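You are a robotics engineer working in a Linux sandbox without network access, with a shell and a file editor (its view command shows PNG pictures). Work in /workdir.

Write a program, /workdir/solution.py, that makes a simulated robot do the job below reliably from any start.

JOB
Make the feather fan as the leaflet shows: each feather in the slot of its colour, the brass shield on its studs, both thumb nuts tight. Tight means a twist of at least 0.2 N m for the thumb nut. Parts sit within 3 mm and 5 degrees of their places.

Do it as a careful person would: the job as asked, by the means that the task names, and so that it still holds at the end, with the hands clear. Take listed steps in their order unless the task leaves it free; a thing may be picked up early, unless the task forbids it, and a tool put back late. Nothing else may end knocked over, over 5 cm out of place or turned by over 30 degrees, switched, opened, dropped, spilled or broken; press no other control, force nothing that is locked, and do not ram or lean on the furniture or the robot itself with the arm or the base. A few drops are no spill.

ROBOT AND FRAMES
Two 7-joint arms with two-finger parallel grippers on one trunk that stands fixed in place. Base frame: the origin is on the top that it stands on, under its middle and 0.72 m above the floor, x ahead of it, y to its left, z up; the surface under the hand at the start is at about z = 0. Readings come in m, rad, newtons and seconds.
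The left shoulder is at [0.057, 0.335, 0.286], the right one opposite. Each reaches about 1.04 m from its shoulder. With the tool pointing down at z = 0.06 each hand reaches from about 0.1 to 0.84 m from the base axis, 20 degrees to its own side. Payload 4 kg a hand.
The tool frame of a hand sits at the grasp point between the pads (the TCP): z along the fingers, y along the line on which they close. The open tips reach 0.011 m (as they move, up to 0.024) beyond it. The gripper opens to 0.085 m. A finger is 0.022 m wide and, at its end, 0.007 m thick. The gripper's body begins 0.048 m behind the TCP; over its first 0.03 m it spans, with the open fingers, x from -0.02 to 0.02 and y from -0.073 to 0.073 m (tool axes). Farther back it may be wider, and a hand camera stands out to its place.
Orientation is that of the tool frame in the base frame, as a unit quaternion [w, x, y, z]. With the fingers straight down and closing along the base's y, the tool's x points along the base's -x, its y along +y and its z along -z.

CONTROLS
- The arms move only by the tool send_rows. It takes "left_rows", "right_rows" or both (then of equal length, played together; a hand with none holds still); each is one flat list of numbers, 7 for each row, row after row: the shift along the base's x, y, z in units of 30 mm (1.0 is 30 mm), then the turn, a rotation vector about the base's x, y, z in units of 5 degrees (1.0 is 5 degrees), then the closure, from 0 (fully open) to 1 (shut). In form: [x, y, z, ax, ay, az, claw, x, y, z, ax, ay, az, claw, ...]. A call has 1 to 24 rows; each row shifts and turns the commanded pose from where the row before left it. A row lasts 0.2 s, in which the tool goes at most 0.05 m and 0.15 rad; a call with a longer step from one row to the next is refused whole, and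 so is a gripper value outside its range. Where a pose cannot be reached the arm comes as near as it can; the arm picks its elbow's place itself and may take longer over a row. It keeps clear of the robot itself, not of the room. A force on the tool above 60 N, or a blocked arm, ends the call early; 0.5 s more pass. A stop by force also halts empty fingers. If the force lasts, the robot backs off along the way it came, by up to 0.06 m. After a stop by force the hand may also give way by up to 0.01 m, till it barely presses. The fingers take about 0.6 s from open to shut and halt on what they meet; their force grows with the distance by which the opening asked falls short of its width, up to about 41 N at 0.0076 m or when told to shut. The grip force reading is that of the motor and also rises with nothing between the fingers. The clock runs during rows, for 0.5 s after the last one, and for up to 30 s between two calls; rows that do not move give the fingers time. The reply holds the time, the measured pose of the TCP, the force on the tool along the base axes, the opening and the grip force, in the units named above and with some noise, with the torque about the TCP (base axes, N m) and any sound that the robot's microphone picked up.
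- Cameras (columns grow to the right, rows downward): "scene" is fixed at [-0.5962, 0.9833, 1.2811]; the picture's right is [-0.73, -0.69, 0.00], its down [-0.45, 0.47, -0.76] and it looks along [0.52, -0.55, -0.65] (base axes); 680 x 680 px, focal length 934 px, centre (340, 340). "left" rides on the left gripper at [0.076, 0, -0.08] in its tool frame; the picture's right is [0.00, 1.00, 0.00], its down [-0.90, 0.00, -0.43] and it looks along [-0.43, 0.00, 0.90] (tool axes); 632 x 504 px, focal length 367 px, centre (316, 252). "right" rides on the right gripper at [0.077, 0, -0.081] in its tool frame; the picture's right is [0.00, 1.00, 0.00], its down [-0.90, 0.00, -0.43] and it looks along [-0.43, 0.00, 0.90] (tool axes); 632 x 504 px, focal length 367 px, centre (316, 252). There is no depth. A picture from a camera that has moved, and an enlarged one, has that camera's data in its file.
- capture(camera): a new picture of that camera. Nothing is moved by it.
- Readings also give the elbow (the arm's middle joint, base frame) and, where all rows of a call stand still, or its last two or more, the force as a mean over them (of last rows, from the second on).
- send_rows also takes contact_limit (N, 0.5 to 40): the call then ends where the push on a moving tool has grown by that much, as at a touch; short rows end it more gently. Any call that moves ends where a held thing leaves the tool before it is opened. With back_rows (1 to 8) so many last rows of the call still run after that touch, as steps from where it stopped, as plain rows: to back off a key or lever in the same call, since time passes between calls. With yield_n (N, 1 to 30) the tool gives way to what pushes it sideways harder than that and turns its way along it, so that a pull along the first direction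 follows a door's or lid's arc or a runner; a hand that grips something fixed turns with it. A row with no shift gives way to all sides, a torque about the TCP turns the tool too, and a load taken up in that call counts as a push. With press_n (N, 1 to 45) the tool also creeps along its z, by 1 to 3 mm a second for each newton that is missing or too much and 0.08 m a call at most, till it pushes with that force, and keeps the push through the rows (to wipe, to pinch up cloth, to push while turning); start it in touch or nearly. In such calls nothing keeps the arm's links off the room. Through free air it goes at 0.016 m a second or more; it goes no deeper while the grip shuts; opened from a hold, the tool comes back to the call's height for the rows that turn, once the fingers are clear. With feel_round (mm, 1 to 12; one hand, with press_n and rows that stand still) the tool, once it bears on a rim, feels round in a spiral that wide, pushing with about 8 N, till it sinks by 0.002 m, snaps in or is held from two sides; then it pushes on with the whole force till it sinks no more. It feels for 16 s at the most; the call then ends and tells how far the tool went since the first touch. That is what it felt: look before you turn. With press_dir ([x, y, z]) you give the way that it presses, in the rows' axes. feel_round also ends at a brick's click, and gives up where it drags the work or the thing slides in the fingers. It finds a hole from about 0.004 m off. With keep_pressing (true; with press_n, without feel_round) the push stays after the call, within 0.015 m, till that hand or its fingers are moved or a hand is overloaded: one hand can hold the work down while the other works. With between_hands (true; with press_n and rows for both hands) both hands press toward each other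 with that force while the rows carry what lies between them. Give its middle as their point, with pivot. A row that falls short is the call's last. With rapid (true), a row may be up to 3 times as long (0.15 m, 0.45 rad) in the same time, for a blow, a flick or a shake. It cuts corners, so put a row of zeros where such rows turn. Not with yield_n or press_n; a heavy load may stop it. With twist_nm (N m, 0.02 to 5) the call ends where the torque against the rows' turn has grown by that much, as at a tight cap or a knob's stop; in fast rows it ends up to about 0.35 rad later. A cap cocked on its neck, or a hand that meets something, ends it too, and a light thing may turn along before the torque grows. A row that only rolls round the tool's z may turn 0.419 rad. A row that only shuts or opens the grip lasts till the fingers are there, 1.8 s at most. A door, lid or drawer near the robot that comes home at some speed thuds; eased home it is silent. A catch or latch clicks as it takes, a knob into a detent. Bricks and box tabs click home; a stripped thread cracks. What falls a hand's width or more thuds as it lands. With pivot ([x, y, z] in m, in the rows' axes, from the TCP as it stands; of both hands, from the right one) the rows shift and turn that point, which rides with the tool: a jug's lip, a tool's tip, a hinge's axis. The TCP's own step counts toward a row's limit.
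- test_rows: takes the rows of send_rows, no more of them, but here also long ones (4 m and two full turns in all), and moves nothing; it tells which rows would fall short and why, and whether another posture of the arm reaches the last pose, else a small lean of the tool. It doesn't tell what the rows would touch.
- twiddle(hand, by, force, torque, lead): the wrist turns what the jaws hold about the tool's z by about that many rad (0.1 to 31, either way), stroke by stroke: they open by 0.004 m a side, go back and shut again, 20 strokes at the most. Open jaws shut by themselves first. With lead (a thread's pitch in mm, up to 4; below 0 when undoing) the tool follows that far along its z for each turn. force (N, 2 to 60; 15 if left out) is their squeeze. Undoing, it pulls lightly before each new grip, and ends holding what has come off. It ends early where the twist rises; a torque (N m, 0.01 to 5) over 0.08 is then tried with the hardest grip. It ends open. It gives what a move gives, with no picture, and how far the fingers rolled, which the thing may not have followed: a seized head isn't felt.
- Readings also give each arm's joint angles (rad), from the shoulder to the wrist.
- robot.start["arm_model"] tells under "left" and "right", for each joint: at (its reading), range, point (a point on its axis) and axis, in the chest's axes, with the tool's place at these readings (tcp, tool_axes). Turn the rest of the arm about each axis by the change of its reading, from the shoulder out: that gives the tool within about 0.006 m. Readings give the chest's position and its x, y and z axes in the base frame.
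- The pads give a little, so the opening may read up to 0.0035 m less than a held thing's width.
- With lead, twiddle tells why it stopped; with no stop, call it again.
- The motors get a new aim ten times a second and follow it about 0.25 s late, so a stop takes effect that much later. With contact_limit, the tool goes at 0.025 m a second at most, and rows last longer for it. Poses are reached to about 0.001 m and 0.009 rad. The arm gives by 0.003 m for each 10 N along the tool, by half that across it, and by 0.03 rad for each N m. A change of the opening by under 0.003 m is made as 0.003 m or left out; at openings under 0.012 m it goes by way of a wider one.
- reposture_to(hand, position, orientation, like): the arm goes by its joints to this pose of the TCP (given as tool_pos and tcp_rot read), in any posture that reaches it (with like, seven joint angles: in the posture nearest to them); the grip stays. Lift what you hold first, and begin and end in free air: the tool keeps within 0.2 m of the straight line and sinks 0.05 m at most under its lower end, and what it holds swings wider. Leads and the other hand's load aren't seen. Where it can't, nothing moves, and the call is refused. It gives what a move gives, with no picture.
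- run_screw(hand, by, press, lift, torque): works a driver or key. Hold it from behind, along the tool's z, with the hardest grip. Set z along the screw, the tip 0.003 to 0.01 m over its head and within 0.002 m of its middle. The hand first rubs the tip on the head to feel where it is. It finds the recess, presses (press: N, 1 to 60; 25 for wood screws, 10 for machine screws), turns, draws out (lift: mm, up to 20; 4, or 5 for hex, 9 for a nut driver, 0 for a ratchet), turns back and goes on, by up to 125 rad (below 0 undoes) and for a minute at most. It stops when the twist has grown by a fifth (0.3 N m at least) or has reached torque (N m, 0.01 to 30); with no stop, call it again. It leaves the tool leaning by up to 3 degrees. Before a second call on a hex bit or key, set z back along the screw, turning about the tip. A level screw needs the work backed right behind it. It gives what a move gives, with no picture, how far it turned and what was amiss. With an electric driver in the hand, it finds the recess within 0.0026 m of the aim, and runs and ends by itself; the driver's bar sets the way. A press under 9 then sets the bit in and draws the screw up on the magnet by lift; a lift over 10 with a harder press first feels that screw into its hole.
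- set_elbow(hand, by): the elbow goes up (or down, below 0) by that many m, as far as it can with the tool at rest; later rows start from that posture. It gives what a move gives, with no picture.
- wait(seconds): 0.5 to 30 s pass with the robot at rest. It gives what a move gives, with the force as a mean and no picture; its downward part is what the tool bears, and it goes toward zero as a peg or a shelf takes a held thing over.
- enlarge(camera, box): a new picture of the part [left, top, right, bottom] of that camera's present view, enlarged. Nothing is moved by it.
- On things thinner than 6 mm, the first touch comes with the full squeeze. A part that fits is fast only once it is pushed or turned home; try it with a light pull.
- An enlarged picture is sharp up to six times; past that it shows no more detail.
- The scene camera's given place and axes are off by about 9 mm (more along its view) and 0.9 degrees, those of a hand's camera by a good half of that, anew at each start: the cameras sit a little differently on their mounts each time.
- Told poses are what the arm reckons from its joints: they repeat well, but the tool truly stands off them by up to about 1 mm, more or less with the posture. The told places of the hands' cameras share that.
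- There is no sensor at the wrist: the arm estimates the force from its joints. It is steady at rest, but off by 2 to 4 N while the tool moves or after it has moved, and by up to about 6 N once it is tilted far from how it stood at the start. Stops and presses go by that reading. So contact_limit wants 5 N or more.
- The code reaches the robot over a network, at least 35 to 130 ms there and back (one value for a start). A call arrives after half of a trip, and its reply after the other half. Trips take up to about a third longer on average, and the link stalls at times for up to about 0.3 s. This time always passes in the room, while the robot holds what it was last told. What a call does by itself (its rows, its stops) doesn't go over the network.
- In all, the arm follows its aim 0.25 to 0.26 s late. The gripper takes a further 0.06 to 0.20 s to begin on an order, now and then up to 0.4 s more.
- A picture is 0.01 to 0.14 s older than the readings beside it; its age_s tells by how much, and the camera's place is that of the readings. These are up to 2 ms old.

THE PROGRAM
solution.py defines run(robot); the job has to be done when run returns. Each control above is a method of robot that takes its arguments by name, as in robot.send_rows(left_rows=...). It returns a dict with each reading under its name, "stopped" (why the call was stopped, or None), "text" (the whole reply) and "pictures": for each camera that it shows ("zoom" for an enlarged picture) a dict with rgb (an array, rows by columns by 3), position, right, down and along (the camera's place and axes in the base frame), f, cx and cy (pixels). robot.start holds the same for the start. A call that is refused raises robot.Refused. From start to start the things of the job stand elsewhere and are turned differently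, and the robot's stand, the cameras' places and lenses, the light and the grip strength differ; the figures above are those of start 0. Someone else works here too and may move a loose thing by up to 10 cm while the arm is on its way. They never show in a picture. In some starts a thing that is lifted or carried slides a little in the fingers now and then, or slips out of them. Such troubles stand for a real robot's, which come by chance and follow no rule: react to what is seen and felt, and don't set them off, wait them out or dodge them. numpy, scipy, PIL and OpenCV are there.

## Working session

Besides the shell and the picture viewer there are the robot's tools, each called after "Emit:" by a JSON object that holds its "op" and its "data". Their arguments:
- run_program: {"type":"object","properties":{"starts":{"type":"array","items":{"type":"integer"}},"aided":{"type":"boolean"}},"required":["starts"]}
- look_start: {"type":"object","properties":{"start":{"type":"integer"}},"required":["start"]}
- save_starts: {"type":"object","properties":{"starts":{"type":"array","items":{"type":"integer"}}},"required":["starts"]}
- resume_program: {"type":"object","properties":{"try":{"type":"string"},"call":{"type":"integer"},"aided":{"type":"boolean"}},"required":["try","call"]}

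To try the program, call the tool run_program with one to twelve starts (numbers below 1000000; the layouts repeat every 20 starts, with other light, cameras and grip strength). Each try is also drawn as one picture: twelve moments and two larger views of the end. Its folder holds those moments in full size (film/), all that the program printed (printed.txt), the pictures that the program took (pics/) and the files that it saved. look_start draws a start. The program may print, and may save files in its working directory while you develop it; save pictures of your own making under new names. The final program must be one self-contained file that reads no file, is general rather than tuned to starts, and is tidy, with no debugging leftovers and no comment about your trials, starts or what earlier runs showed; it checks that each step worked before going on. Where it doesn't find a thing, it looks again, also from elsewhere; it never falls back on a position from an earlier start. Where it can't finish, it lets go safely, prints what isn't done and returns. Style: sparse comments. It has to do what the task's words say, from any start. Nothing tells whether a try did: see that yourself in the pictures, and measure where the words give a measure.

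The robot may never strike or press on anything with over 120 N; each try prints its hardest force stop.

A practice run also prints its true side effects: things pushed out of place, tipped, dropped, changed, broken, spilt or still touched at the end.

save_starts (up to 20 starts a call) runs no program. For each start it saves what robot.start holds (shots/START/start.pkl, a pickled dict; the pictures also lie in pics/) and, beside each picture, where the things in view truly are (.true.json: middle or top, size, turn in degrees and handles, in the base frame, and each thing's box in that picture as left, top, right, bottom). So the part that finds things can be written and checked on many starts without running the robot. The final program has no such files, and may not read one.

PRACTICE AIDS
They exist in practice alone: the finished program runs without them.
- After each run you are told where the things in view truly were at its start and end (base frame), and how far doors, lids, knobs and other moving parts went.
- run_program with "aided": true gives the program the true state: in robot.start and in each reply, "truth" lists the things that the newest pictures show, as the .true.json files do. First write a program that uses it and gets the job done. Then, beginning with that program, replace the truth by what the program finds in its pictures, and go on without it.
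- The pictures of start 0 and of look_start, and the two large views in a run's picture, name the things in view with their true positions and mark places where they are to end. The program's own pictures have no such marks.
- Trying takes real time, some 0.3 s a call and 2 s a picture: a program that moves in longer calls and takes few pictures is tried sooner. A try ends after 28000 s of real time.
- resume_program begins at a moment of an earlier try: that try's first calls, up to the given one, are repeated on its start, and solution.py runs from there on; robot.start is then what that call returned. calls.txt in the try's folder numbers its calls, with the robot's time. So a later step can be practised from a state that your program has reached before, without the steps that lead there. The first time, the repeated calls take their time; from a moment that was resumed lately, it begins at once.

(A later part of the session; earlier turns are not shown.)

```bash
cd /workdir/dev; cat c71.py; echo ------; cat e24.py; echo ------; cat log.py; echo -----; cat start.py; echo ----; cat dry2.py; echo ----; cat c37.py
```

```text
exec(open('c69.py').read().split("if __name__=='__main__':\n  out")[0])
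head,top,hole,hub,under,face,hole2=LOOK
L=[head,top,hole,hole,hub,under,hole2,hole2]
def nut_lying(angle): return shift(z={0: .0085, 90: .0128, 180: .0045}[angle]) @ turn(Y, angle) @ shift(z=.0045)
rs=[]
for run in ('026_start88','026_start89','024_start66'):
 for r in alls('find_nuts<seek',run):
    P=r['pose']; t=[(t['centre'],t.get('yaw'),t.get('tilt')) for t in r['truth'] if 'nut' in t['name'] and norm(np.array(t['centre'][:2])-P[:2,3])<.02]
    if len(r['ps'])>3: continue
    t0=time.time(); ps=r['ps']; G=shift(*P[:3,3])@shift(z=-.013)
    up=align(ps,L,P,(2,2,2,0,0,0)); dn=align(ps,L,P@UNDER,(2,2,2,0,0,0))
    side=best_of(align(ps,L,G@turn(Z,a)@nut_lying(90),(3,3,3,0,0,10),G) for a in range(0,360,30))
    s2=align(ps,L,side[0],(1,1,1,0,0,4),level(side[0],side[0][2,3]))
    print(r['f'][14:],vec(P)[:3].round(),'old %.2f up %.2f dn %.2f side %.2f %.2f'%(r['seen'],up[1],dn[1],side[1],s2[1]),(apply(s2[0],-.0065*Z)*1000).round(),s2[0][:2,2].round(2),t,'%.1fs'%(time.time()-t0))
    if t and t[0][2]==90: rs.append(dict(r,solids=L,out=s2[0],seen=s2[1]))
ims=[]
for r in rs[:4]:
  for p in r['ps']:
    im=np.clip(p.rgb*255*1.3,0,255).astype(np.uint8); c=p.project(r['out'][:3,3]).astype(int)
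    im=cv2.resize(cv2.getRectSubPix(im,(60,60),tuple(map(float,c))),None,fx=5,fy=5,interpolation=cv2.INTER_CUBIC)
    for u in p.project(p.outline(L,r['out'])[0]): cv2.circle(im,tuple((((u-c+29.5)*5+2)*16).astype(int)),24,(0,255,255),-1,cv2.LINE_AA,4)
    ims.append(im)
while len(ims)%6: ims.append(ims[0]*0)
cv2.imwrite('/workdir/pics/m.png',np.vstack([np.hstack(ims[i:i+6]) for i in range(0,len(ims),6)])[...,::-1])
------
RNG=np.random.default_rng(START); DROP=dict(p=0,at=None,last=False,left=99)
_travel=Rig.travel; _rep=Rig.reposture; _route2=Rig.route
def d_route(self,hand,goal,world):
    r=_route2(self,hand,goal,world); who='deliver' if any(f.name=='deliver' for f in traceback.extract_stack()) else ''
    if r is not None and self.load[hand] and DROP['left']>0 and self.load[hand].width>.01 and not DROP.get('calm') and RNG.random()<DROP['p']:
        qs=np.vstack([self.joints(hand),r]); Q=np.vstack([np.linspace(a,b,20)[1:] for a,b in zip(qs,qs[1:])]); P=self.arms[hand].forward(Q)[0][:,:3,3]
        s=np.r_[0,np.cumsum(norm(np.diff(P,axis=0),axis=1))]; k=int(np.searchsorted(s,RNG.uniform(-.1,1.1)*s[-1]).clip(0,len(s)-1))
        if MODE=='lane':
            ks=np.nonzero((np.abs(P[:,1])>.2)&(P[:,0]>.27)&(P[:,0]<.41))[0]
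            if not len(ks) or who!='deliver': return r
            k=int(RNG.choice(ks))
        DROP['left']-=1; DROP['at']=Q[k]; return list(r[:k//19])+[Q[k]]
    return r
def d_rep(self,hand,q,splits=2):
    ok=_rep(self,hand,q,splits)
    if DROP['at'] is not None and q is not None and np.allclose(q,DROP['at']):
        DROP['at']=None; DROP['calm']=True; log('@@ FORCED DROP at',vec(self.pose(hand)@self.load[hand].pose))
        self.robot.send_rows(**{hand+'_rows':[0,0,0,0,0,0,.5]}); r=self.robot.send_rows(**{hand+'_rows':[0,0,0,0,0,0,.5]*4+[0,0,0,0,0,0,1]})
        self.take_in(r)
    return ok
Rig.route=d_route; Rig.reposture=d_rep
def calm(*a): DROP['calm']=False
wrap(Job,'transfer',calm); wrap(Job,'fetch',None,calm)
def odd(j,r):
    truth={}
    for cam in ('scene',)+HANDS:
        for t in j.rig.robot.capture(camera=cam).get('truth') or []: truth[t['name'],tuple(t['centre'])]=t
    known=[apply(s.feather_pose(),[0,0,(LENGTH[s.holds]-TANG)/2]) for s in j.standing()]
    log('   ODD',[(t['name'],t['centre'],t.get('yaw'),t.get('tilt')) for t in truth.values() if ('feather' in t['name'] and 'leaf' not in t['name'] and min([norm(k-t['centre']) for k in known]+[1])>.012) or (MODE=='brass' and t['name'] in('brass shield','thumb nut')) or ('marble' in t['name'] and norm(np.array(t['centre'][:2])-[.31,.085])>.002)])
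wrap(Job,'follow_foot',None,odd)
MODE=MODES.get(START,'natural')
class TooLong(BaseException): pass
_take=Rig.take_in
def d_take(self,reply):
    if reply['clock']>LIMIT: raise TooLong()
    _take(self,reply)
Rig.take_in=d_take
def experiment(robot):
  try:
    if MODE=='natural': return _run(robot)
    job=Job(robot); ok=job.persist(job.survey)
    if MODE in('feathers','lane'):
        DROP.update(p=.3 if MODE=='feathers' else .45); ok=ok and job.persist(job.fill,job.rows[0]) and job.persist(job.fill,job.rows[1])
    else:
        for slot in job.slots: slot.holds=slot.colour
        for step,p in (((job.fit_shield,),.45),((job.start_nut,0),1),((job.start_nut,1),1)):
            DROP.update(p=p,left=2); ok=ok and job.persist(*step)
    job.persist(job.withdraw); print(MODE,'ok',ok)
  except TooLong: print(MODE,'too long')
------


# ======== dev only
import pickle, time, sys, os, traceback
np.set_printoptions(precision=1, suppress=True, linewidth=220)
LOG=open('log.txt','w',buffering=1); T0=time.time(); DEV=dict(n=0,truth=[],job=None,calls=0)
def clock(): return DEV['job'].rig.state['clock'] if DEV['job'] else 0
import builtins
def log(*a): builtins.print('%6.1f'%clock(),*a,file=LOG)
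def vec(T): return np.r_[T[:3,3]*1000,np.degrees(Rot.from_matrix(T[:3,:3]).as_rotvec())]
def callers():
    f=sys._getframe(2); out=[]
    while f and len(out)<2:
        if not f.f_code.co_name.startswith(('<','w_')): out.append(f.f_code.co_name)
        f=f.f_back
    return '<'.join(out)
_align=align
def align(pictures,solids,pose,spread,pivot=None,trust=.3):
    out,seen=_align(pictures,solids,pose,spread,pivot,trust); who=callers(); DEV['n']+=1
    P=pose if pivot is None else pivot
    if who.startswith('sight_tang') and spread[0]==2 or who.startswith('pin_down'): DEV['n']-=1; return out,seen
    log('   align %d'%DEV['n'],who,'%.2f'%seen,vec(inv(P)@out@inv(pose)@P))
    keep(pictures,solids,pose,spread,pivot,out,seen,who); return out,seen
def keep(pictures,solids,pose,spread,pivot,out,seen,who):
    ps=[dict(jpg=cv2.imencode('.jpg',np.uint8(np.clip(p.rgb*220,0,255)),[1,96])[1],clear=cv2.imencode('.png',p.clear)[1],pose=p.pose,told=p.told,f=p.f,centre=p.centre,hand=p.hand) for p in pictures]
    pickle.dump(dict(ps=ps,solids=[(s.points,s.paint,s.facing) for s in solids],pose=pose,spread=spread,pivot=pivot,out=out,seen=seen,who=who,truth=DEV['truth']),open('a%04d.pkl'%DEV['n'],'wb'))
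_pin=pin_down
def pin_down(pictures,probes,solids,starts,spread):
    out,seen=_pin(pictures,probes,solids,starts,spread); DEV['n']+=1; who=callers(); log('   align %d'%DEV['n'],who,'%.2f'%seen,vec(out)); keep(pictures,solids,starts[0],spread,None,out,seen,who); return out,seen
_search=search
def search(pictures,probes,poses,spread,n):
    r=_search(pictures,probes,poses,spread,n); callers().startswith('pin_down') or log('   search',callers(),probes[0][1],[('%.2f'%s,*vec(T)[:3].round().astype(int).tolist()) for s,T in r]); return r
_share=share
def share(pictures,points,paint):
    r=_share(pictures,points,paint)
    if np.ndim(r)==0: log('   share %.2f'%r,paint)
    return r
class Spy:
    def __init__(s,r): s.r=r; s.start=r.start; s.Refused=r.Refused
    def __getattr__(s,name):
        def w_call(**k):
            DEV['calls']+=1
            try: r=getattr(s.r,name)(**k)
            except s.r.Refused as e:
                log('   REFUSED',name,e,np.round(k.get('like',0),2).tolist(),DEV['job'].rig.joints(k['hand']).round(2).tolist() if 'hand' in k else ''); raise
            if r.get('pictures') and r.get('truth'): DEV['truth']=r['truth']
            if r.get('stopped'):
                h=k.get('hand') or ('left' if 'left_rows' in k else 'right')
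                log('   stop',{a:b for a,b in k.items() if a in('contact_limit','twist_nm','feel_round')},r['stopped'][:18 if 'contact_limit' in k else 90],'F',r[h+'_force'],'o',r[h+'_opening'])
            return r
        return w_call
def wrap(cls,name,before=None,after=None):
    f=getattr(cls,name)
    def w_f(self,*a,**k):
        if before: before(self,*a,**k)
        try: r=f(self,*a,**k)
        except Mishap as e:
            if not getattr(e,'told',0): e.told=1; log('MISHAP',name,e,[self.rig.opening(h) for h in HANDS] if hasattr(self,'rig') else '')
            raise
        if after: after(self,r,*a,**k)
        return r
    setattr(cls,name,w_f)
def where(s): return s.angle if s.colour else (s.pose[:2,3]*1000).round().tolist()
def off_truth(colour,T):
    c=apply(T,[0,0,(LENGTH[colour]-TANG)/2]); ts=[t for t in DEV['truth'] if t['name']==colour+' feather']
    if not ts: return 'unseen'
    t=min(ts,key=lambda t:norm(t['centre']-c)); return 'true-est %s yaw %s tilt %s'%(T[:3,:3].T@(t['centre']-c)*1000,t.get('yaw'),t.get('tilt'))
def gr(G): z=G[:3,2]; return int(round(np.degrees(np.arctan2(z[1],z[0])))),int(round(np.degrees(np.arccos(-z[2]))))
wrap(Job,'transfer',lambda j,s,t,h,g:log('##',s.holds,where(s),'->',where(t),h,gr(g),'call',DEV['calls'],'real %d'%(time.time()-T0)))
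wrap(Job,'sight_socket',None,lambda j,r,h,c,s:log('   held',off_truth(c,j.held(h)),'o',j.rig.opening(h)))
wrap(Job,'insert',None,lambda j,r,h,c,s:log('   IN u=%.1f'%((inv(r)@j.held(h))[2,3]*1000)))
wrap(Job,'deliver',None,lambda j,r,h,c,s,g:log('   DONE',off_truth(c,s.pose)))
wrap(Job,'survey',None,lambda j,r:log('SURVEY foot',vec(j.foot),[vec(j.cameras.mount[h]) for h in HANDS],[(s.holds,*where(s)) for s in j.holes],vec(j.holes[0].pose),{k:[vec(T) for T in v] for k,v in j.loose.items()}))
wrap(Job,'examine',None,lambda j,r,c,p,s:log('   examined',None if r is None else (vec(r),off_truth(c,r))))
wrap(Rig,'seize',None,lambda g,r,h,c,p,G:log('   seized',h,gr(inv(g.load[h].pose)),g.opening(h),g.state[h+'_grasp_force']))
wrap(Job,'fetch',None,lambda j,r,k,*a:log('   fetched',k.name,r[0],gr(r[1]),j.rig.opening(r[0])))
wrap(Job,'sight_nut',None,lambda j,r,h,a:log('   nut gap %.1f'%(r*1000),[(t['centre'],t.get('yaw'),t.get('tilt')) for t in DEV['truth'] if 'nut' in t['name'] and norm(t['centre'][:2]-a[:2,3])<.03]))
wrap(Job,'feel_round',None,lambda j,r,h:log('   felt',vec(j.held(h))))
wrap(Job,'rock',lambda j,h,s:log('   rock from %.1f'%((inv(s)@j.held(h))[2,3]*1000)),lambda j,r,h,s:log('   rocked to %.1f'%((inv(s)@j.held(h))[2,3]*1000),j.rig.state[h+'_force']))
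for nm in 'recover pick_up push redraw let_go set_down follow_foot follow_board shelve fit_shield start_nut tighten fill'.split():
    wrap(Job,nm,lambda j,*a,nm=nm:log('#',nm,'call',DEV['calls'],'real %d'%(time.time()-T0)))
wrap(Job,'adopt',None,lambda j,r,*a:log('   adopt',r))
wrap(Job,'release',None,lambda j,r,h,*a:log('   released',j.rig.asked[h]))
for nm in 'draw sight_racked sight_seated go'.split(): wrap(Job,nm)
_route=Rig.route
def w_route(self,hand,goal,world):
    r=_route(self,hand,goal,world)
    if self.load[hand] or r is None:
        qs=None if r is None else np.vstack([self.joints(hand),r])
        if r is None: log('   route',hand,None); return r
        P=np.vstack([self.arms[hand].forward(np.linspace(a,b,12))[0][:,:3,3] for a,b in zip(qs,qs[1:])])
        log('   route',hand,len(r),'%.2f m'%norm(np.diff(P,axis=0),axis=1).sum(),'%.1f rad'%np.abs(np.diff(qs,axis=0)).max(1).sum(),'x %.2f-%.2f z<%.2f'%(P[:,0].min(),P[:,0].max(),P[:,2].max()),'q6 %.1f %.1f'%(qs[0,5],qs[-1,5]))
    return r
Rig.route=w_route
_init=Job.__init__
def w_init(self,robot): _init(self,robot); DEV['job']=self
Job.__init__=w_init
_run=run
def final(robot):
    j=DEV['job']; truth={}
    for cam in ('scene',)+HANDS:
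        for t in robot.capture(camera=cam).get('truth') or []: truth[t['name'],tuple(t['centre'])]=t
    DEV['truth']=list(truth.values())
    for s in j.slots: log('END',s.angle,s.colour,off_truth(s.colour,s.pose))
    log('END',[(t['name'],t['centre'],t.get('yaw'),t.get('tilt')) for t in truth.values() if 'feather' not in t['name'] or 'leaflet' in t['name']])
def run(robot):
    log(os.getcwd()); robot=Spy(robot)
    try: (globals().get('experiment') or _run)(robot); final(robot)
    except Exception: log(traceback.format_exc()); print(traceback.format_exc()[-400:])
    log('real %d'%(time.time()-T0))
_print=print
def print(*a):
    (log if isinstance(a[0],Exception) else _print)(*a)
-----
START=int(os.getcwd().split('_start')[-1]) if '_start' in os.getcwd() else 0
----
"""smoke test of a dev build: dry2.py MODE"""
import sys
exec(open('/workdir/dev/dry.py').read().split("if __name__")[0])
r,j=make(0); S.MODE=sys.argv[1]; S.LIMIT=3000
S.Job.survey=lambda self:know(self); S.Job.sight_foot=lambda self,*a:(self.foot,.5); S.find_hole=lambda ps,pose:pose
_seize=S.Rig.seize
def sz(self,hand,part,*a): r.want=part.width; return _seize(self,hand,part,*a)
S.Rig.seize=sz; S.Job.sight_nut=lambda j,h,a:.0 if j.started and len(j.fitted)>1 and sys._getframe(1).f_code.co_name=="tighten" else .006
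F2.capture=lambda s,**k:{'truth':[]}
S.run(r); print(open('/tmp/f/log.txt').read()[-600:])
----
exec(open('/workdir/dev/dry.py').read().split("if __name__")[0])
import pickle,re
P.pose=np.eye(4)
def fresh(nlong=0,nshort=0):
    r,j=make(0); know(j); j.park('left'); j.park('right')
    for s in j.rows[0][:nlong]+j.rows[1][:nshort]:
        h=[h for h in j.holes if h.holds==s.colour][-1]; s.holds,h.holds=h.holds,None
    return r,j
S.Job.follow_foot=lambda s:None; S.find_hole=lambda ps,pose:pose
def rv(v): return nudge(np.r_[np.array(v[:3])/1000,np.radians(v[3:])])
def lost(j,c): h=[h for h in j.holes if h.holds==c][0]; h.holds=None
def flat_after(T):
    yaw=np.degrees(np.arctan2(T[1,2],T[0,2])); return shift(*T[:2,3],.015)@turn(Z,yaw)@turn(Y,92)
which=sys.argv[1]
if which=='lay':
  for colour,hand,g,w in (('green','left',feather_grasp(195,30),.0029),('red','left',feather_grasp(-105,42),.0117),('white','right',low_grasp(15,90),.0117),('green','right',low_grasp(75,60),.0117)):
    r,j=fresh(2) if colour!='white' else fresh(6,2); lost(j,colour); t=time.time()
    j.go(hand,[shift(.3,.05*SIDE[hand],.25)@pointing(0,20)]); r.want=r.o[hand]=w; j.rig.asked[hand]=0; j.rig.state=r.read()
    L=j.rig.load[hand]=Load(FEATHERS[colour],inv(g),w); L.shelved=True
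    j.set_down(hand,L); T=j.held(hand); print(colour,hand,'laid',S.vec(T),'axis',T[:3,2]*10,'roll',T[2,1],round(time.time()-t))
    j.rig.load[hand]=None; j.let_go(); r.want=.0117; t=time.time()
    j.pick_up(colour,flat_after(T)); print('   missing',j.missing(),round(time.time()-t))
if which=='drag':
    r,j=fresh(6,1); lost(j,'blue'); t=time.time(); T=rv([354.2,374.1,16.5,-77.7,30.3,27.5]); r.want=.0117
    print(j.pick_up('blue',T),j.last_place,j.missing(),round(time.time()-t))
    T[:2,3]+=j.last_place[:2]-apply(T,.0145*Z)[:2]; print(j.pick_up('blue',T),j.last_place,j.missing(),round(time.time()-t))
    r,j=fresh(0); lost(j,'red'); t=time.time(); T=rv([341.7,336.1,15.4,64.1,66.5,-87.2])
    j.recover=lambda c:j.pick_up(c,T if not j.hand or 1 else T)
    print(j.persist(j.fill,j.rows[0]),j.missing(),[s.holds for s in j.rows[0]],round(time.time()-t))
if which=='brass':
    for v in ([256.3,-36.8,31.8,16.5,-.2,-4.9],[262.9,7.4,44.5,18,1.5,-11.9],[221.4,22.2,19.2,.5,-28,0],[215,-280,17,0,0,12],[205,-300,17,0,0,-10]):
        r,j=fresh(6,5); j.loose['shield']=[rv(v)]; r.want=.018; t=time.time(); S.DEV['job']=j
        for k in range(3):
            try: j.fit_shield(); print(v,'ok',k,round(time.time()-t)); break
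            except Mishap as e:
                print('  ',e)
                if not j.hand or not j.rig.load[j.hand]: break
                h=j.hand; L=j.rig.load[h]; j.set_down(h,L); T=j.held(h); j.rig.load[h]=None; j.let_go(); j.loose['shield']=[T]; print('   laid',S.vec(T))
    for v in ([267,51,47],[260,224,22],[230,60,22],[300,-50,22],[295,110,47],[330,340,22]):
        r,j=fresh(6,5); j.loose['shield']=[]; j.fitted.append((SHIELD,SHIELD_SEAT)); j.loose['thumb nut']=[rv(v+[0,0,0])]; r.want=.0254; j.sight_nut=lambda *a:0.; t=time.time()
        try: j.start_nut(1); print(v,'ok',round(time.time()-t))
        except Mishap as e: print(v,e)

if which=='map':
    for nl,ns in ((2,0),(6,2)):
        r,j=fresh(nl,ns); world=j.world(); part=FEATHERS['white' if ns else 'green']
        for yaw in range(90,271,30):
            o=[]
            for x in (.25,.29,.33,.37):
                o.append(' '.join(''.join(h[0] if all(j.grade(h,approach(shift(x,y,BOARD)@turn(Z,yaw)@T),.018,world)>.6 for T in part.retakes) else '.' for h in HANDS) for y in (-.16,-.13,-.1,-.07,.25,.3,.35)))
            print(nl,ns,yaw,' | '.join(o))
```

```bash
cd /workdir/dev; cat j0.py; echo -----; cat dry.py; echo ----; cat d0.py; echo; cat c59.py; cat sm.sh; cat lg.py
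```

```text
# ---- the order of the moves

class Planner:
    """Finds which feather goes where next, with which hand and grasp. The feathers keep the way they face;
    one that no hand can carry straight to its slot rests in an empty rack hole and is taken anew."""

    def __init__(self, rig, fixed, parked):
        bodies = {hand: rig.body(hand, parked[hand]) for hand in HANDS}
        self.rig, self.fixed = rig, np.vstack([fixed] + [body[:6] for body in bodies.values()])
        self.worlds = {hand: np.vstack([fixed, bodies[OTHER[hand]]]) for hand in HANDS}
        self.gap, self.postures, self.reach = cache(self.gap), cache(self.postures), cache(self.reach)

    def gap(self, socket, grasp, opening, other, colour):
        off, over, home, back = feather_path(socket.pose, feather_grasp(*grasp))
        if other is None:
            world = self.fixed
        elif other is socket:
            shape = FEATHERS[colour].shape
            return hand_gap(home, .0116, placed(socket.pose, shape[shape[:, 2] > .04]), BOARD)[0] + .001
        elif norm(other.pose[:3, 3] - socket.pose[:3, 3]) > .25:
            return 1
        else:
            world = placed(other.feather_pose(), FEATHERS[colour].shape)
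        return min(hand_gap([home, back, off], opening, world, BOARD).min(),
                   hand_gap([over, (over + home) / 2], .012, world, BOARD).min())

    def postures(self, socket, grasp, hand):
        return self.rig.postures(hand, feather_path(socket.pose, feather_grasp(*grasp)), self.worlds[hand])

    def reach(self, socket, grasp, hand, other, colour):
        _, grades, links = self.postures(socket, grasp, hand)
        if other is None or not len(grades):
            return grades
        return self.rig.link_gap(links, placed(other.feather_pose(), FEATHERS[colour].shape)) / .015

    def best_grasp(self, source, target, filled):
        others = [(None, None)] + [(s, c) for s, c in filled.items() if s is not source]
        best = np.inf, None
        for rank, grasp in enumerate(GRASPS):
            if rank * .01 > best[0]:
                break
            gap = self.gap(source, grasp, 0, source, filled[source])
            for socket, opening in ((source, GRASP_OPENING), (target, RELEASE_OPENING)):
                for other, colour in others:
                    if gap > -.002:
                        gap = min(gap, self.gap(socket, grasp, opening, other, colour))
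            for hand in HANDS:
                grade = min(1, (gap + .002) / .004)
                for socket in (source, target):
                    if grade > 0:
                        grades = np.min([self.reach(socket, grasp, hand, *other) for other in others], 0)
                        grade = min(grade, grades.max(initial=0))
                if grade > 0:
                    best = min(best, (rank * .01 + 8 * (1 - grade) ** 2, (hand, grasp)))
        return best

    def spare(self, holes, row, colour):
        """The empty slot of that colour which can best be filled after the rest of its row."""
        stay = {hole: hole.holds for hole in holes if hole.holds and all(hole.holds != s.colour for s in row)}

        def cost(slot):
            filled = {s: s.colour for s in row if s is not slot} | stay
            return min(self.best_grasp(hole, slot, filled | {hole: colour})[0] for hole in holes if hole not in stay)

        return min((s for s in row if s.colour == colour and not s.holds), key=cost, default=None)

    def plan(self, holes, row, slots):
        order = count()
        heap, seen = [(0, 0, 0, {s: s.holds for s in holes + slots if s.holds}, [], ())], set()
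        while heap:
            guess, _, cost, filled, moves, legs = heappop(heap)
            if len(legs) > 1:
                source, target = legs[:2]
                extra, way = self.best_grasp(source, target, filled)
                if way:
                    filled = {target if s is source else s: colour for s, colour in filled.items()}
                    heappush(heap, (guess + extra, -next(order), cost + extra, filled, moves + [legs[:2] + way], legs[1:]))
            elif frozenset(filled.items()) not in seen:
                seen.add(frozenset(filled.items()))
                empty = [s for s in row if s not in filled]
                if not empty:
                    return moves
                for source, slot in product(holes, empty):
                    if filled.get(source) == slot.colour:
                        for legs in [(source, slot)] + [(source, rest, slot) for rest in holes if rest not in filled]:
                            paid = cost + len(legs) - 1
                            heappush(heap, (paid + 1.1 * len(empty), -next(order), paid, filled, moves, legs))
        raise Mishap('no way to bring the remaining feathers to their slots')
-----
"""Dry run of the motions with ideal perception."""
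import os; os.environ['OMP_NUM_THREADS']='1';os.environ['OPENBLAS_NUM_THREADS']='1'
import sys,time,numpy as np
os.makedirs('/tmp/f',exist_ok=True); os.chdir('/tmp/f')
sys.path[:0]=['/workdir','/workdir/dev']; import solution as S; from fake import Fake
from solution import *
class F2(Fake):
    want=.0117
    def send_rows(s,**k):
        r=Fake.send_rows(s,**k)
        for h in HANDS:
            if h+'_rows' in k: s.o[h]=max(.085*(1-k[h+'_rows'][-1]),s.want if k[h+'_rows'][-1]==1 else 0)
        return s.read()
class P:
    def __init__(s,h): s.hand=h
    def hide(s,*a): return s
def make(n):
    r=F2(n); S.Cameras.take=lambda self,h,*a,**k:P(h); S.share=lambda *a:1; S.align=lambda ps,so,pose,*a:(pose,.6)
    j=Job(Spy(r))
    return r,j
def know(j):
    j.move_foot(shift(.31,.085)); j.loose={SHIELD.name:[shift(.209,-.29,.017)],NUT.name:[shift(.215,y,.022) for y in (.27,.34)]}
    j.holes=[Socket(shift(x,y,RACK),holds=c) for x,y,c in [(.3,.265,'brown'),(.3,.327,'red'),(.3,.389,'red'),(.38,.295,'brown'),(.38,.357,'green'),(.38,.419,'green'),(.3,-.235,'blue'),(.3,-.297,'yellow'),(.3,-.359,'blue'),(.38,-.265,'yellow'),(.38,-.327,'white')]]
    j.surveyed=True
if __name__=='__main__':
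    r,j=make(int(sys.argv[1])); t=time.time()
    print([len(j.look_over(*o)) for o in OVERVIEWS],r.t)
    top=np.array([.337,.085,.075])
    for h in HANDS: print(h,[len(list(j.views(h,[(top,*v,.27)],.2))) for v in ((0,-22),(0,12),(-50,0),(50,0),(-90,0),(90,0))],r.t)
    know(j)
    for row in j.rows: j.fill(row); print(r.t,time.time()-t)
    r.want=.018; j.fit_shield(); r.want=.0254; j.sight_nut=lambda *a:0.
    for n in (0,1): j.start_nut(n); j.tighten()
    j.withdraw(); print(r.t,time.time()-t)
    import resource; print('MB',resource.getrusage(resource.RUSAGE_SELF).ru_maxrss/1000)
----
import os; os.environ['OMP_NUM_THREADS']='1';os.environ['OPENBLAS_NUM_THREADS']='1'
import pickle,glob,sys,time
def use(*fs):
    for f in fs: exec(compile(open('/workdir/dev/'+f).read(),f,'exec'),globals())
use('k1.py','w1.py')
np.set_printoptions(precision=3,suppress=True,linewidth=200)
def load(f): return pickle.load(open(f,'rb'))
def files(p): return sorted(glob.glob('/workdir/runs/'+p))
def montage(ims,cols,sc=1):
    ims=[cv2.resize(i,(int(632*sc),int(504*sc)),interpolation=cv2.INTER_AREA) for i in ims]
    while len(ims)%cols: ims.append(ims[0]*0)
    cv2.imwrite('/workdir/pics/m.png',np.vstack([np.hstack(ims[i:i+cols]) for i in range(0,len(ims),cols)])[...,::-1])
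use('v1.py','v2.py')
from functools import cache
@cache
def cast_of(d,h):
    fs=sorted(glob.glob(d+'/shot_*survey_'+h+'.pkl')) or sorted(glob.glob(d+'/shot_*lying*.pkl'))
    return colour_cast(load(fs[0])['pic']['rgb'])
def pic(f,mount=np.eye(4)):
    s=load(f); h=s['cam']; T=s['tool'][h]
    p=Picture(s['pic'],h,mount,cast_of(os.path.dirname(f),h)).hide(fingers(s['opening'][h]),T); p.s=s; p.tool=T; return p
def draw(p,solids,pose,col=(0,255,255),im=None,gain=1.4):
    im=np.clip(p.rgb*255*gain,0,255).astype(np.uint8) if im is None else im
    for u in p.project(p.outline(solids,pose)[0]): cv2.circle(im,tuple((u*16).astype(int)),20,col,-1,cv2.LINE_AA,4)
    return im
def vec(T): return np.r_[T[:3,3]*1000,np.degrees(Rot.from_matrix(T[:3,:3]).as_rotvec())]
def rec(f):
    r=load(f); ps=[]
    for d in r['ps']:
        p=Picture.__new__(Picture); p.rgb=np.float32(cv2.imdecode(d['jpg'],1))/220; p.clear=cv2.imdecode(d['clear'],0); p.maps={}
        for k in ('pose','told','f','centre','hand'): setattr(p,k,d[k])
        ps.append(p)
    r['ps']=ps; r['solids']=[Solid(*s) for s in r['solids']]; r['f']=f; return r
def show(rs,cols=4,sc=.6,gain=1.1):
    ims=[]
    for r in rs:
        for p in r['ps'][:3]:
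            im=np.clip(p.rgb*255*gain*(.55+.45*p.clear[...,None]),0,255).astype(np.uint8)
            im=draw(p,r['solids'],r['out'],im=im); cv2.putText(im,'%s %s %.2f'%(r['f'][20:].replace('.pkl','').replace('tart',''),r['who'][:14],r['seen']),(4,22),0,.7,(255,255,0),2); ims.append(im)
    montage(ims,cols,sc)
def recs(run,*ns): return [rec('/workdir/runs/%s/a%04d.pkl'%(run,n)) for n in ns]
import json
def survey_pics(run):
    """the six survey pictures of a run, with the mounts from its log"""
    import re
    line=[l for l in open('/workdir/runs/%s/log.txt'%run) if 'SURVEY' in l][0]
    ms=[np.array([float(v) for v in a.split(',')]) for a in re.findall(r'array\(\[([^\]]*)\]\)',line)[:2]]
    M={h:nudge(np.r_[m[:3]/1000,np.radians(m[3:])]) for h,m in zip(HANDS,ms)}; ps=[]; cast={}
    for f in [f for f in files(run+'/pics/*.png') if '000_' not in f][:6]:
        d=json.load(open(f[:-3]+'json')); d['rgb']=cv2.imread(f)[...,::-1]; h=f[:-4].split('_')[-1]
        cast.setdefault(h,colour_cast(d['rgb'])); p=Picture(d,h,M[h],cast[h]); p.hide(fingers(.085),p.told@inv(CAMERA)); ps.append(p)
    return ps
def hsv_at(p,pts):
    i=p.pixels(pts); ok=p.clear[i]>0
    if ok.sum()<len(pts)/2: return None
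    return np.median(cv2.cvtColor(p.rgb[i][ok][None],cv2.COLOR_RGB2HSV)[0],0).round(2).tolist()
def zoomed(p,solids,pose,gain=1.1):
    im=np.clip(p.rgb*255*gain*(.55+.45*p.clear[...,None]),0,255).astype(np.uint8)
    return draw(p,solids,pose,im=im) if solids else im

exec(open('d0.py').read())
import re
def alls(pat,runs):
    for d in files(runs):
        for l in open(d+'/log.txt'):
            m=re.match(r' *([\d.]+) +align (\d+) '+pat,l)
            if m: yield recs(os.path.basename(d),int(m[2]))[0]
SEATED=[Solid(apply(SHIELD_SEAT,s.points),s.paint,s.facing) for s in SHIELD_LOOK]
MARB=[Solid(box((-.065,.065),(-.12,.12),(BOARD,MARBLE-.001)),'white')]
if __name__=='__main__':
  out=[]
  for r in alls('sight_studs<start_nut','02[57]_*'):
    n=int(r['solids'][0].points[:,1].mean()>0); stud=shift(*STUDS[n]); ps=r['ps']; P=r['pose']
    res=[]
    for dx,dy in ((0,0),(2,0),(-2,0),(0,2),(0,-2)):
        Q=shift(dx/1000,dy/1000)@P
        a,sa=align(ps,MARB+[STUD_LOOK[n]],Q,(2.5,2.5,.3,0,0,.7),Q@stud)
        b,sb=align(ps,[STUD_LOOK[n]]*2,a,(.6,.6,.3,0,0,0),a@stud)
        res.append(((a@stud)[:2,3]-(P@stud)[:2,3],(b@stud)[:2,3]-(P@stud)[:2,3],sa,sb,a,b))
    A=np.array([x[0] for x in res])*1000; B=np.array([x[1] for x in res])*1000
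    print(r['f'][23:-4],n,'old %.2f'%r['seen'],((r['out']@stud-P@stud)[:2,3]*1000).round(1),'A %.2f'%res[0][2],A[0].round(1),'sc %.1f'%np.ptp(A,axis=0).max(),'B %.2f'%res[0][3],B[0].round(1),'sc %.1f'%np.ptp(B,axis=0).max())
    r['out']=res[0][4]; r['solids']=[STUD_LOOK[n]]; r['A']=res[0][4]; out.append(r)
  ims=[]
  for r in out:
    p=r['ps'][0]; im=np.clip(p.rgb*255*1.3,0,255).astype(np.uint8); c=p.project(apply(r['out'],r['solids'][0].points.mean(0))).astype(int)
    im=cv2.resize(cv2.getRectSubPix(im,(100,100),tuple(map(float,c))),None,fx=2,fy=2,interpolation=cv2.INTER_CUBIC)
    for u in p.project(p.outline(r['solids'],r['out'])[0]): cv2.circle(im,tuple((((u-c+49.5)*2+.5)*16).astype(int)),14,(0,255,255),-1,cv2.LINE_AA,4)
    cv2.putText(im,r['f'][23:-4].replace('tart',''),(2,12),0,.45,(255,255,255),1); ims.append(im)
  while len(ims)%8: ims.append(ims[0]*0)
  cv2.imwrite('/workdir/pics/m.png',np.vstack([np.hstack(ims[i:i+8]) for i in range(0,len(ims),8)])[...,::-1])

  rs=[dict(r,solids=MARB+r['solids']) for r in out[22:28]]; im0=cv2.imread('/workdir/pics/m.png'); show(rs,3,.8); im1=cv2.imread('/workdir/pics/m.png'); cv2.imwrite('/workdir/pics/m2.png',im1); cv2.imwrite('/workdir/pics/m.png',im0)
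#!/bin/sh
# sm.sh RUN: short story of a run
grep -E "@@|MISHAP|ODD|# (push|set_down|shelve|follow_board)|examined|seized.* 0\.00[4-8]|force" ../runs/$1/log.txt | sed -E 's/  */ /g; s/array//g; s/call.*//; s/true-est//; s/ feather//g; s/, \(.feather board.*//; s/examined \(\(\[([^ ]* *[^ ]* *[^ ]* *[^ ]*) [^]]*\]\),.*\] (yaw.*)/ex \1 \2/; s/FORCED DROP at (\[[^ ]* [^ ]* [^ ]*).*/\1/; s/MISHAP go the (.*) slipped in the (.*) hand/slip \1 \2/' | cut -c1-${2:-110}
import sys,re
run,a,b=sys.argv[1],float(sys.argv[2]),float(sys.argv[3]); skip=sys.argv[4] if len(sys.argv)>4 else 'xxxx'
for l in open('/workdir/runs/%s/log.txt'%run):
    l=re.sub(' +',' ',l.strip()).replace("{'contact_limit': ",'L').replace('} stopped in','').replace('true-est ','').replace('[ ','[')
    try: t=float(l.split()[0])
    except: t=a
    if a<=t<=b and not re.search(skip,l): print(l[:170])
```

```bash
cd /workdir/dev; cat c69.py | head -40; echo ----; cat c70.py; for f in k1 w1 v1 v2 j1; do cp $f.py old/${f}_028pre.py; done
```

```text
exec(open('c59.py').read().split("if __name__")[0])
UNDER=shift(z=-.009)@turn(X,180)
LOOK=NUT_LOOK+[Solid(lathe((.007,-.009),(.007,-.013)),'brass'),mark(UNDER,lathe((.0123,0)),'brass'),mark(UNDER@shift(z=.004),lathe((.007,0)),'brass'),mark(UNDER@shift(z=.004),lathe((.0033,0)),'dark')]
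if __name__=='__main__':
  out={0:[],180:[]}
  for r in alls('fetch<start_nut','02[4567]_*'):
    t=[t.get('tilt') for t in r['truth'] if 'nut' in t['name'] and norm(np.array(t['centre'][:2])-r['out'][:2,3])<.02]
    if not t: continue
    P=r['pose']; a=align(r['ps'],LOOK,P,r['spread'],level(P,P[2,3])); b=align(r['ps'],LOOK,P@UNDER,r['spread'],level(P,P[2,3]))
    out[180*(t[0]>90)].append((r['spread'][0],r['seen'],a[1],b[1],a[1]-b[1]))
  for k,v in out.items():
    v=np.array(v)
    for leg in (3,1.5): w=v[v[:,0]==leg]; print(k,leg,len(w),'old',np.percentile(w[:,1],[0,50]).round(2),'up',np.percentile(w[:,2],[0,50,100]).round(2),'down',np.percentile(w[:,3],[0,50,100]).round(2),'diff',np.percentile(w[:,4],[0,5,50,95,100]).round(2))
----
exec(open('c69.py').read().split("if __name__=='__main__':\n  out")[0])
head,top,hole,hub,under,face,hole2=LOOK
data=[]
for r in alls('fetch<start_nut','02[4567]_*'):
    t=[t.get('tilt') for t in r['truth'] if 'nut' in t['name'] and norm(np.array(t['centre'][:2])-r['out'][:2,3])<.02]
    if t: data.append((r,180*(t[0]>90)))
for name,L in (('noface',[head,top,hole,hub,under,hole2]),('nohub',[head,top,hole,under,hole2]),('noface 2hole',[head,top,hole,hole,hub,under,hole2,hole2]),('face only',[head,top,hole,under,face,hole2])):
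  out={0:[],180:[]}
  for r,k in data:
    P=r['pose']; a=align(r['ps'],L,P,r['spread'],level(P,P[2,3])); b=align(r['ps'],L,P@UNDER,r['spread'],level(P,P[2,3]))
    out[k].append((r['spread'][0],r['seen'],a[1],b[1],a[1]-b[1]))
  for k,v in out.items():
    v=np.array(v)
    for leg in (3,1.5): w=v[v[:,0]==leg]; print(name,k,leg,len(w),'up',np.percentile(w[:,2],[0,50,100]).round(2),'down',np.percentile(w[:,3],[0,50,100]).round(2),'diff',np.percentile(w[:,4],[0,5,50,95,100]).round(2))
```

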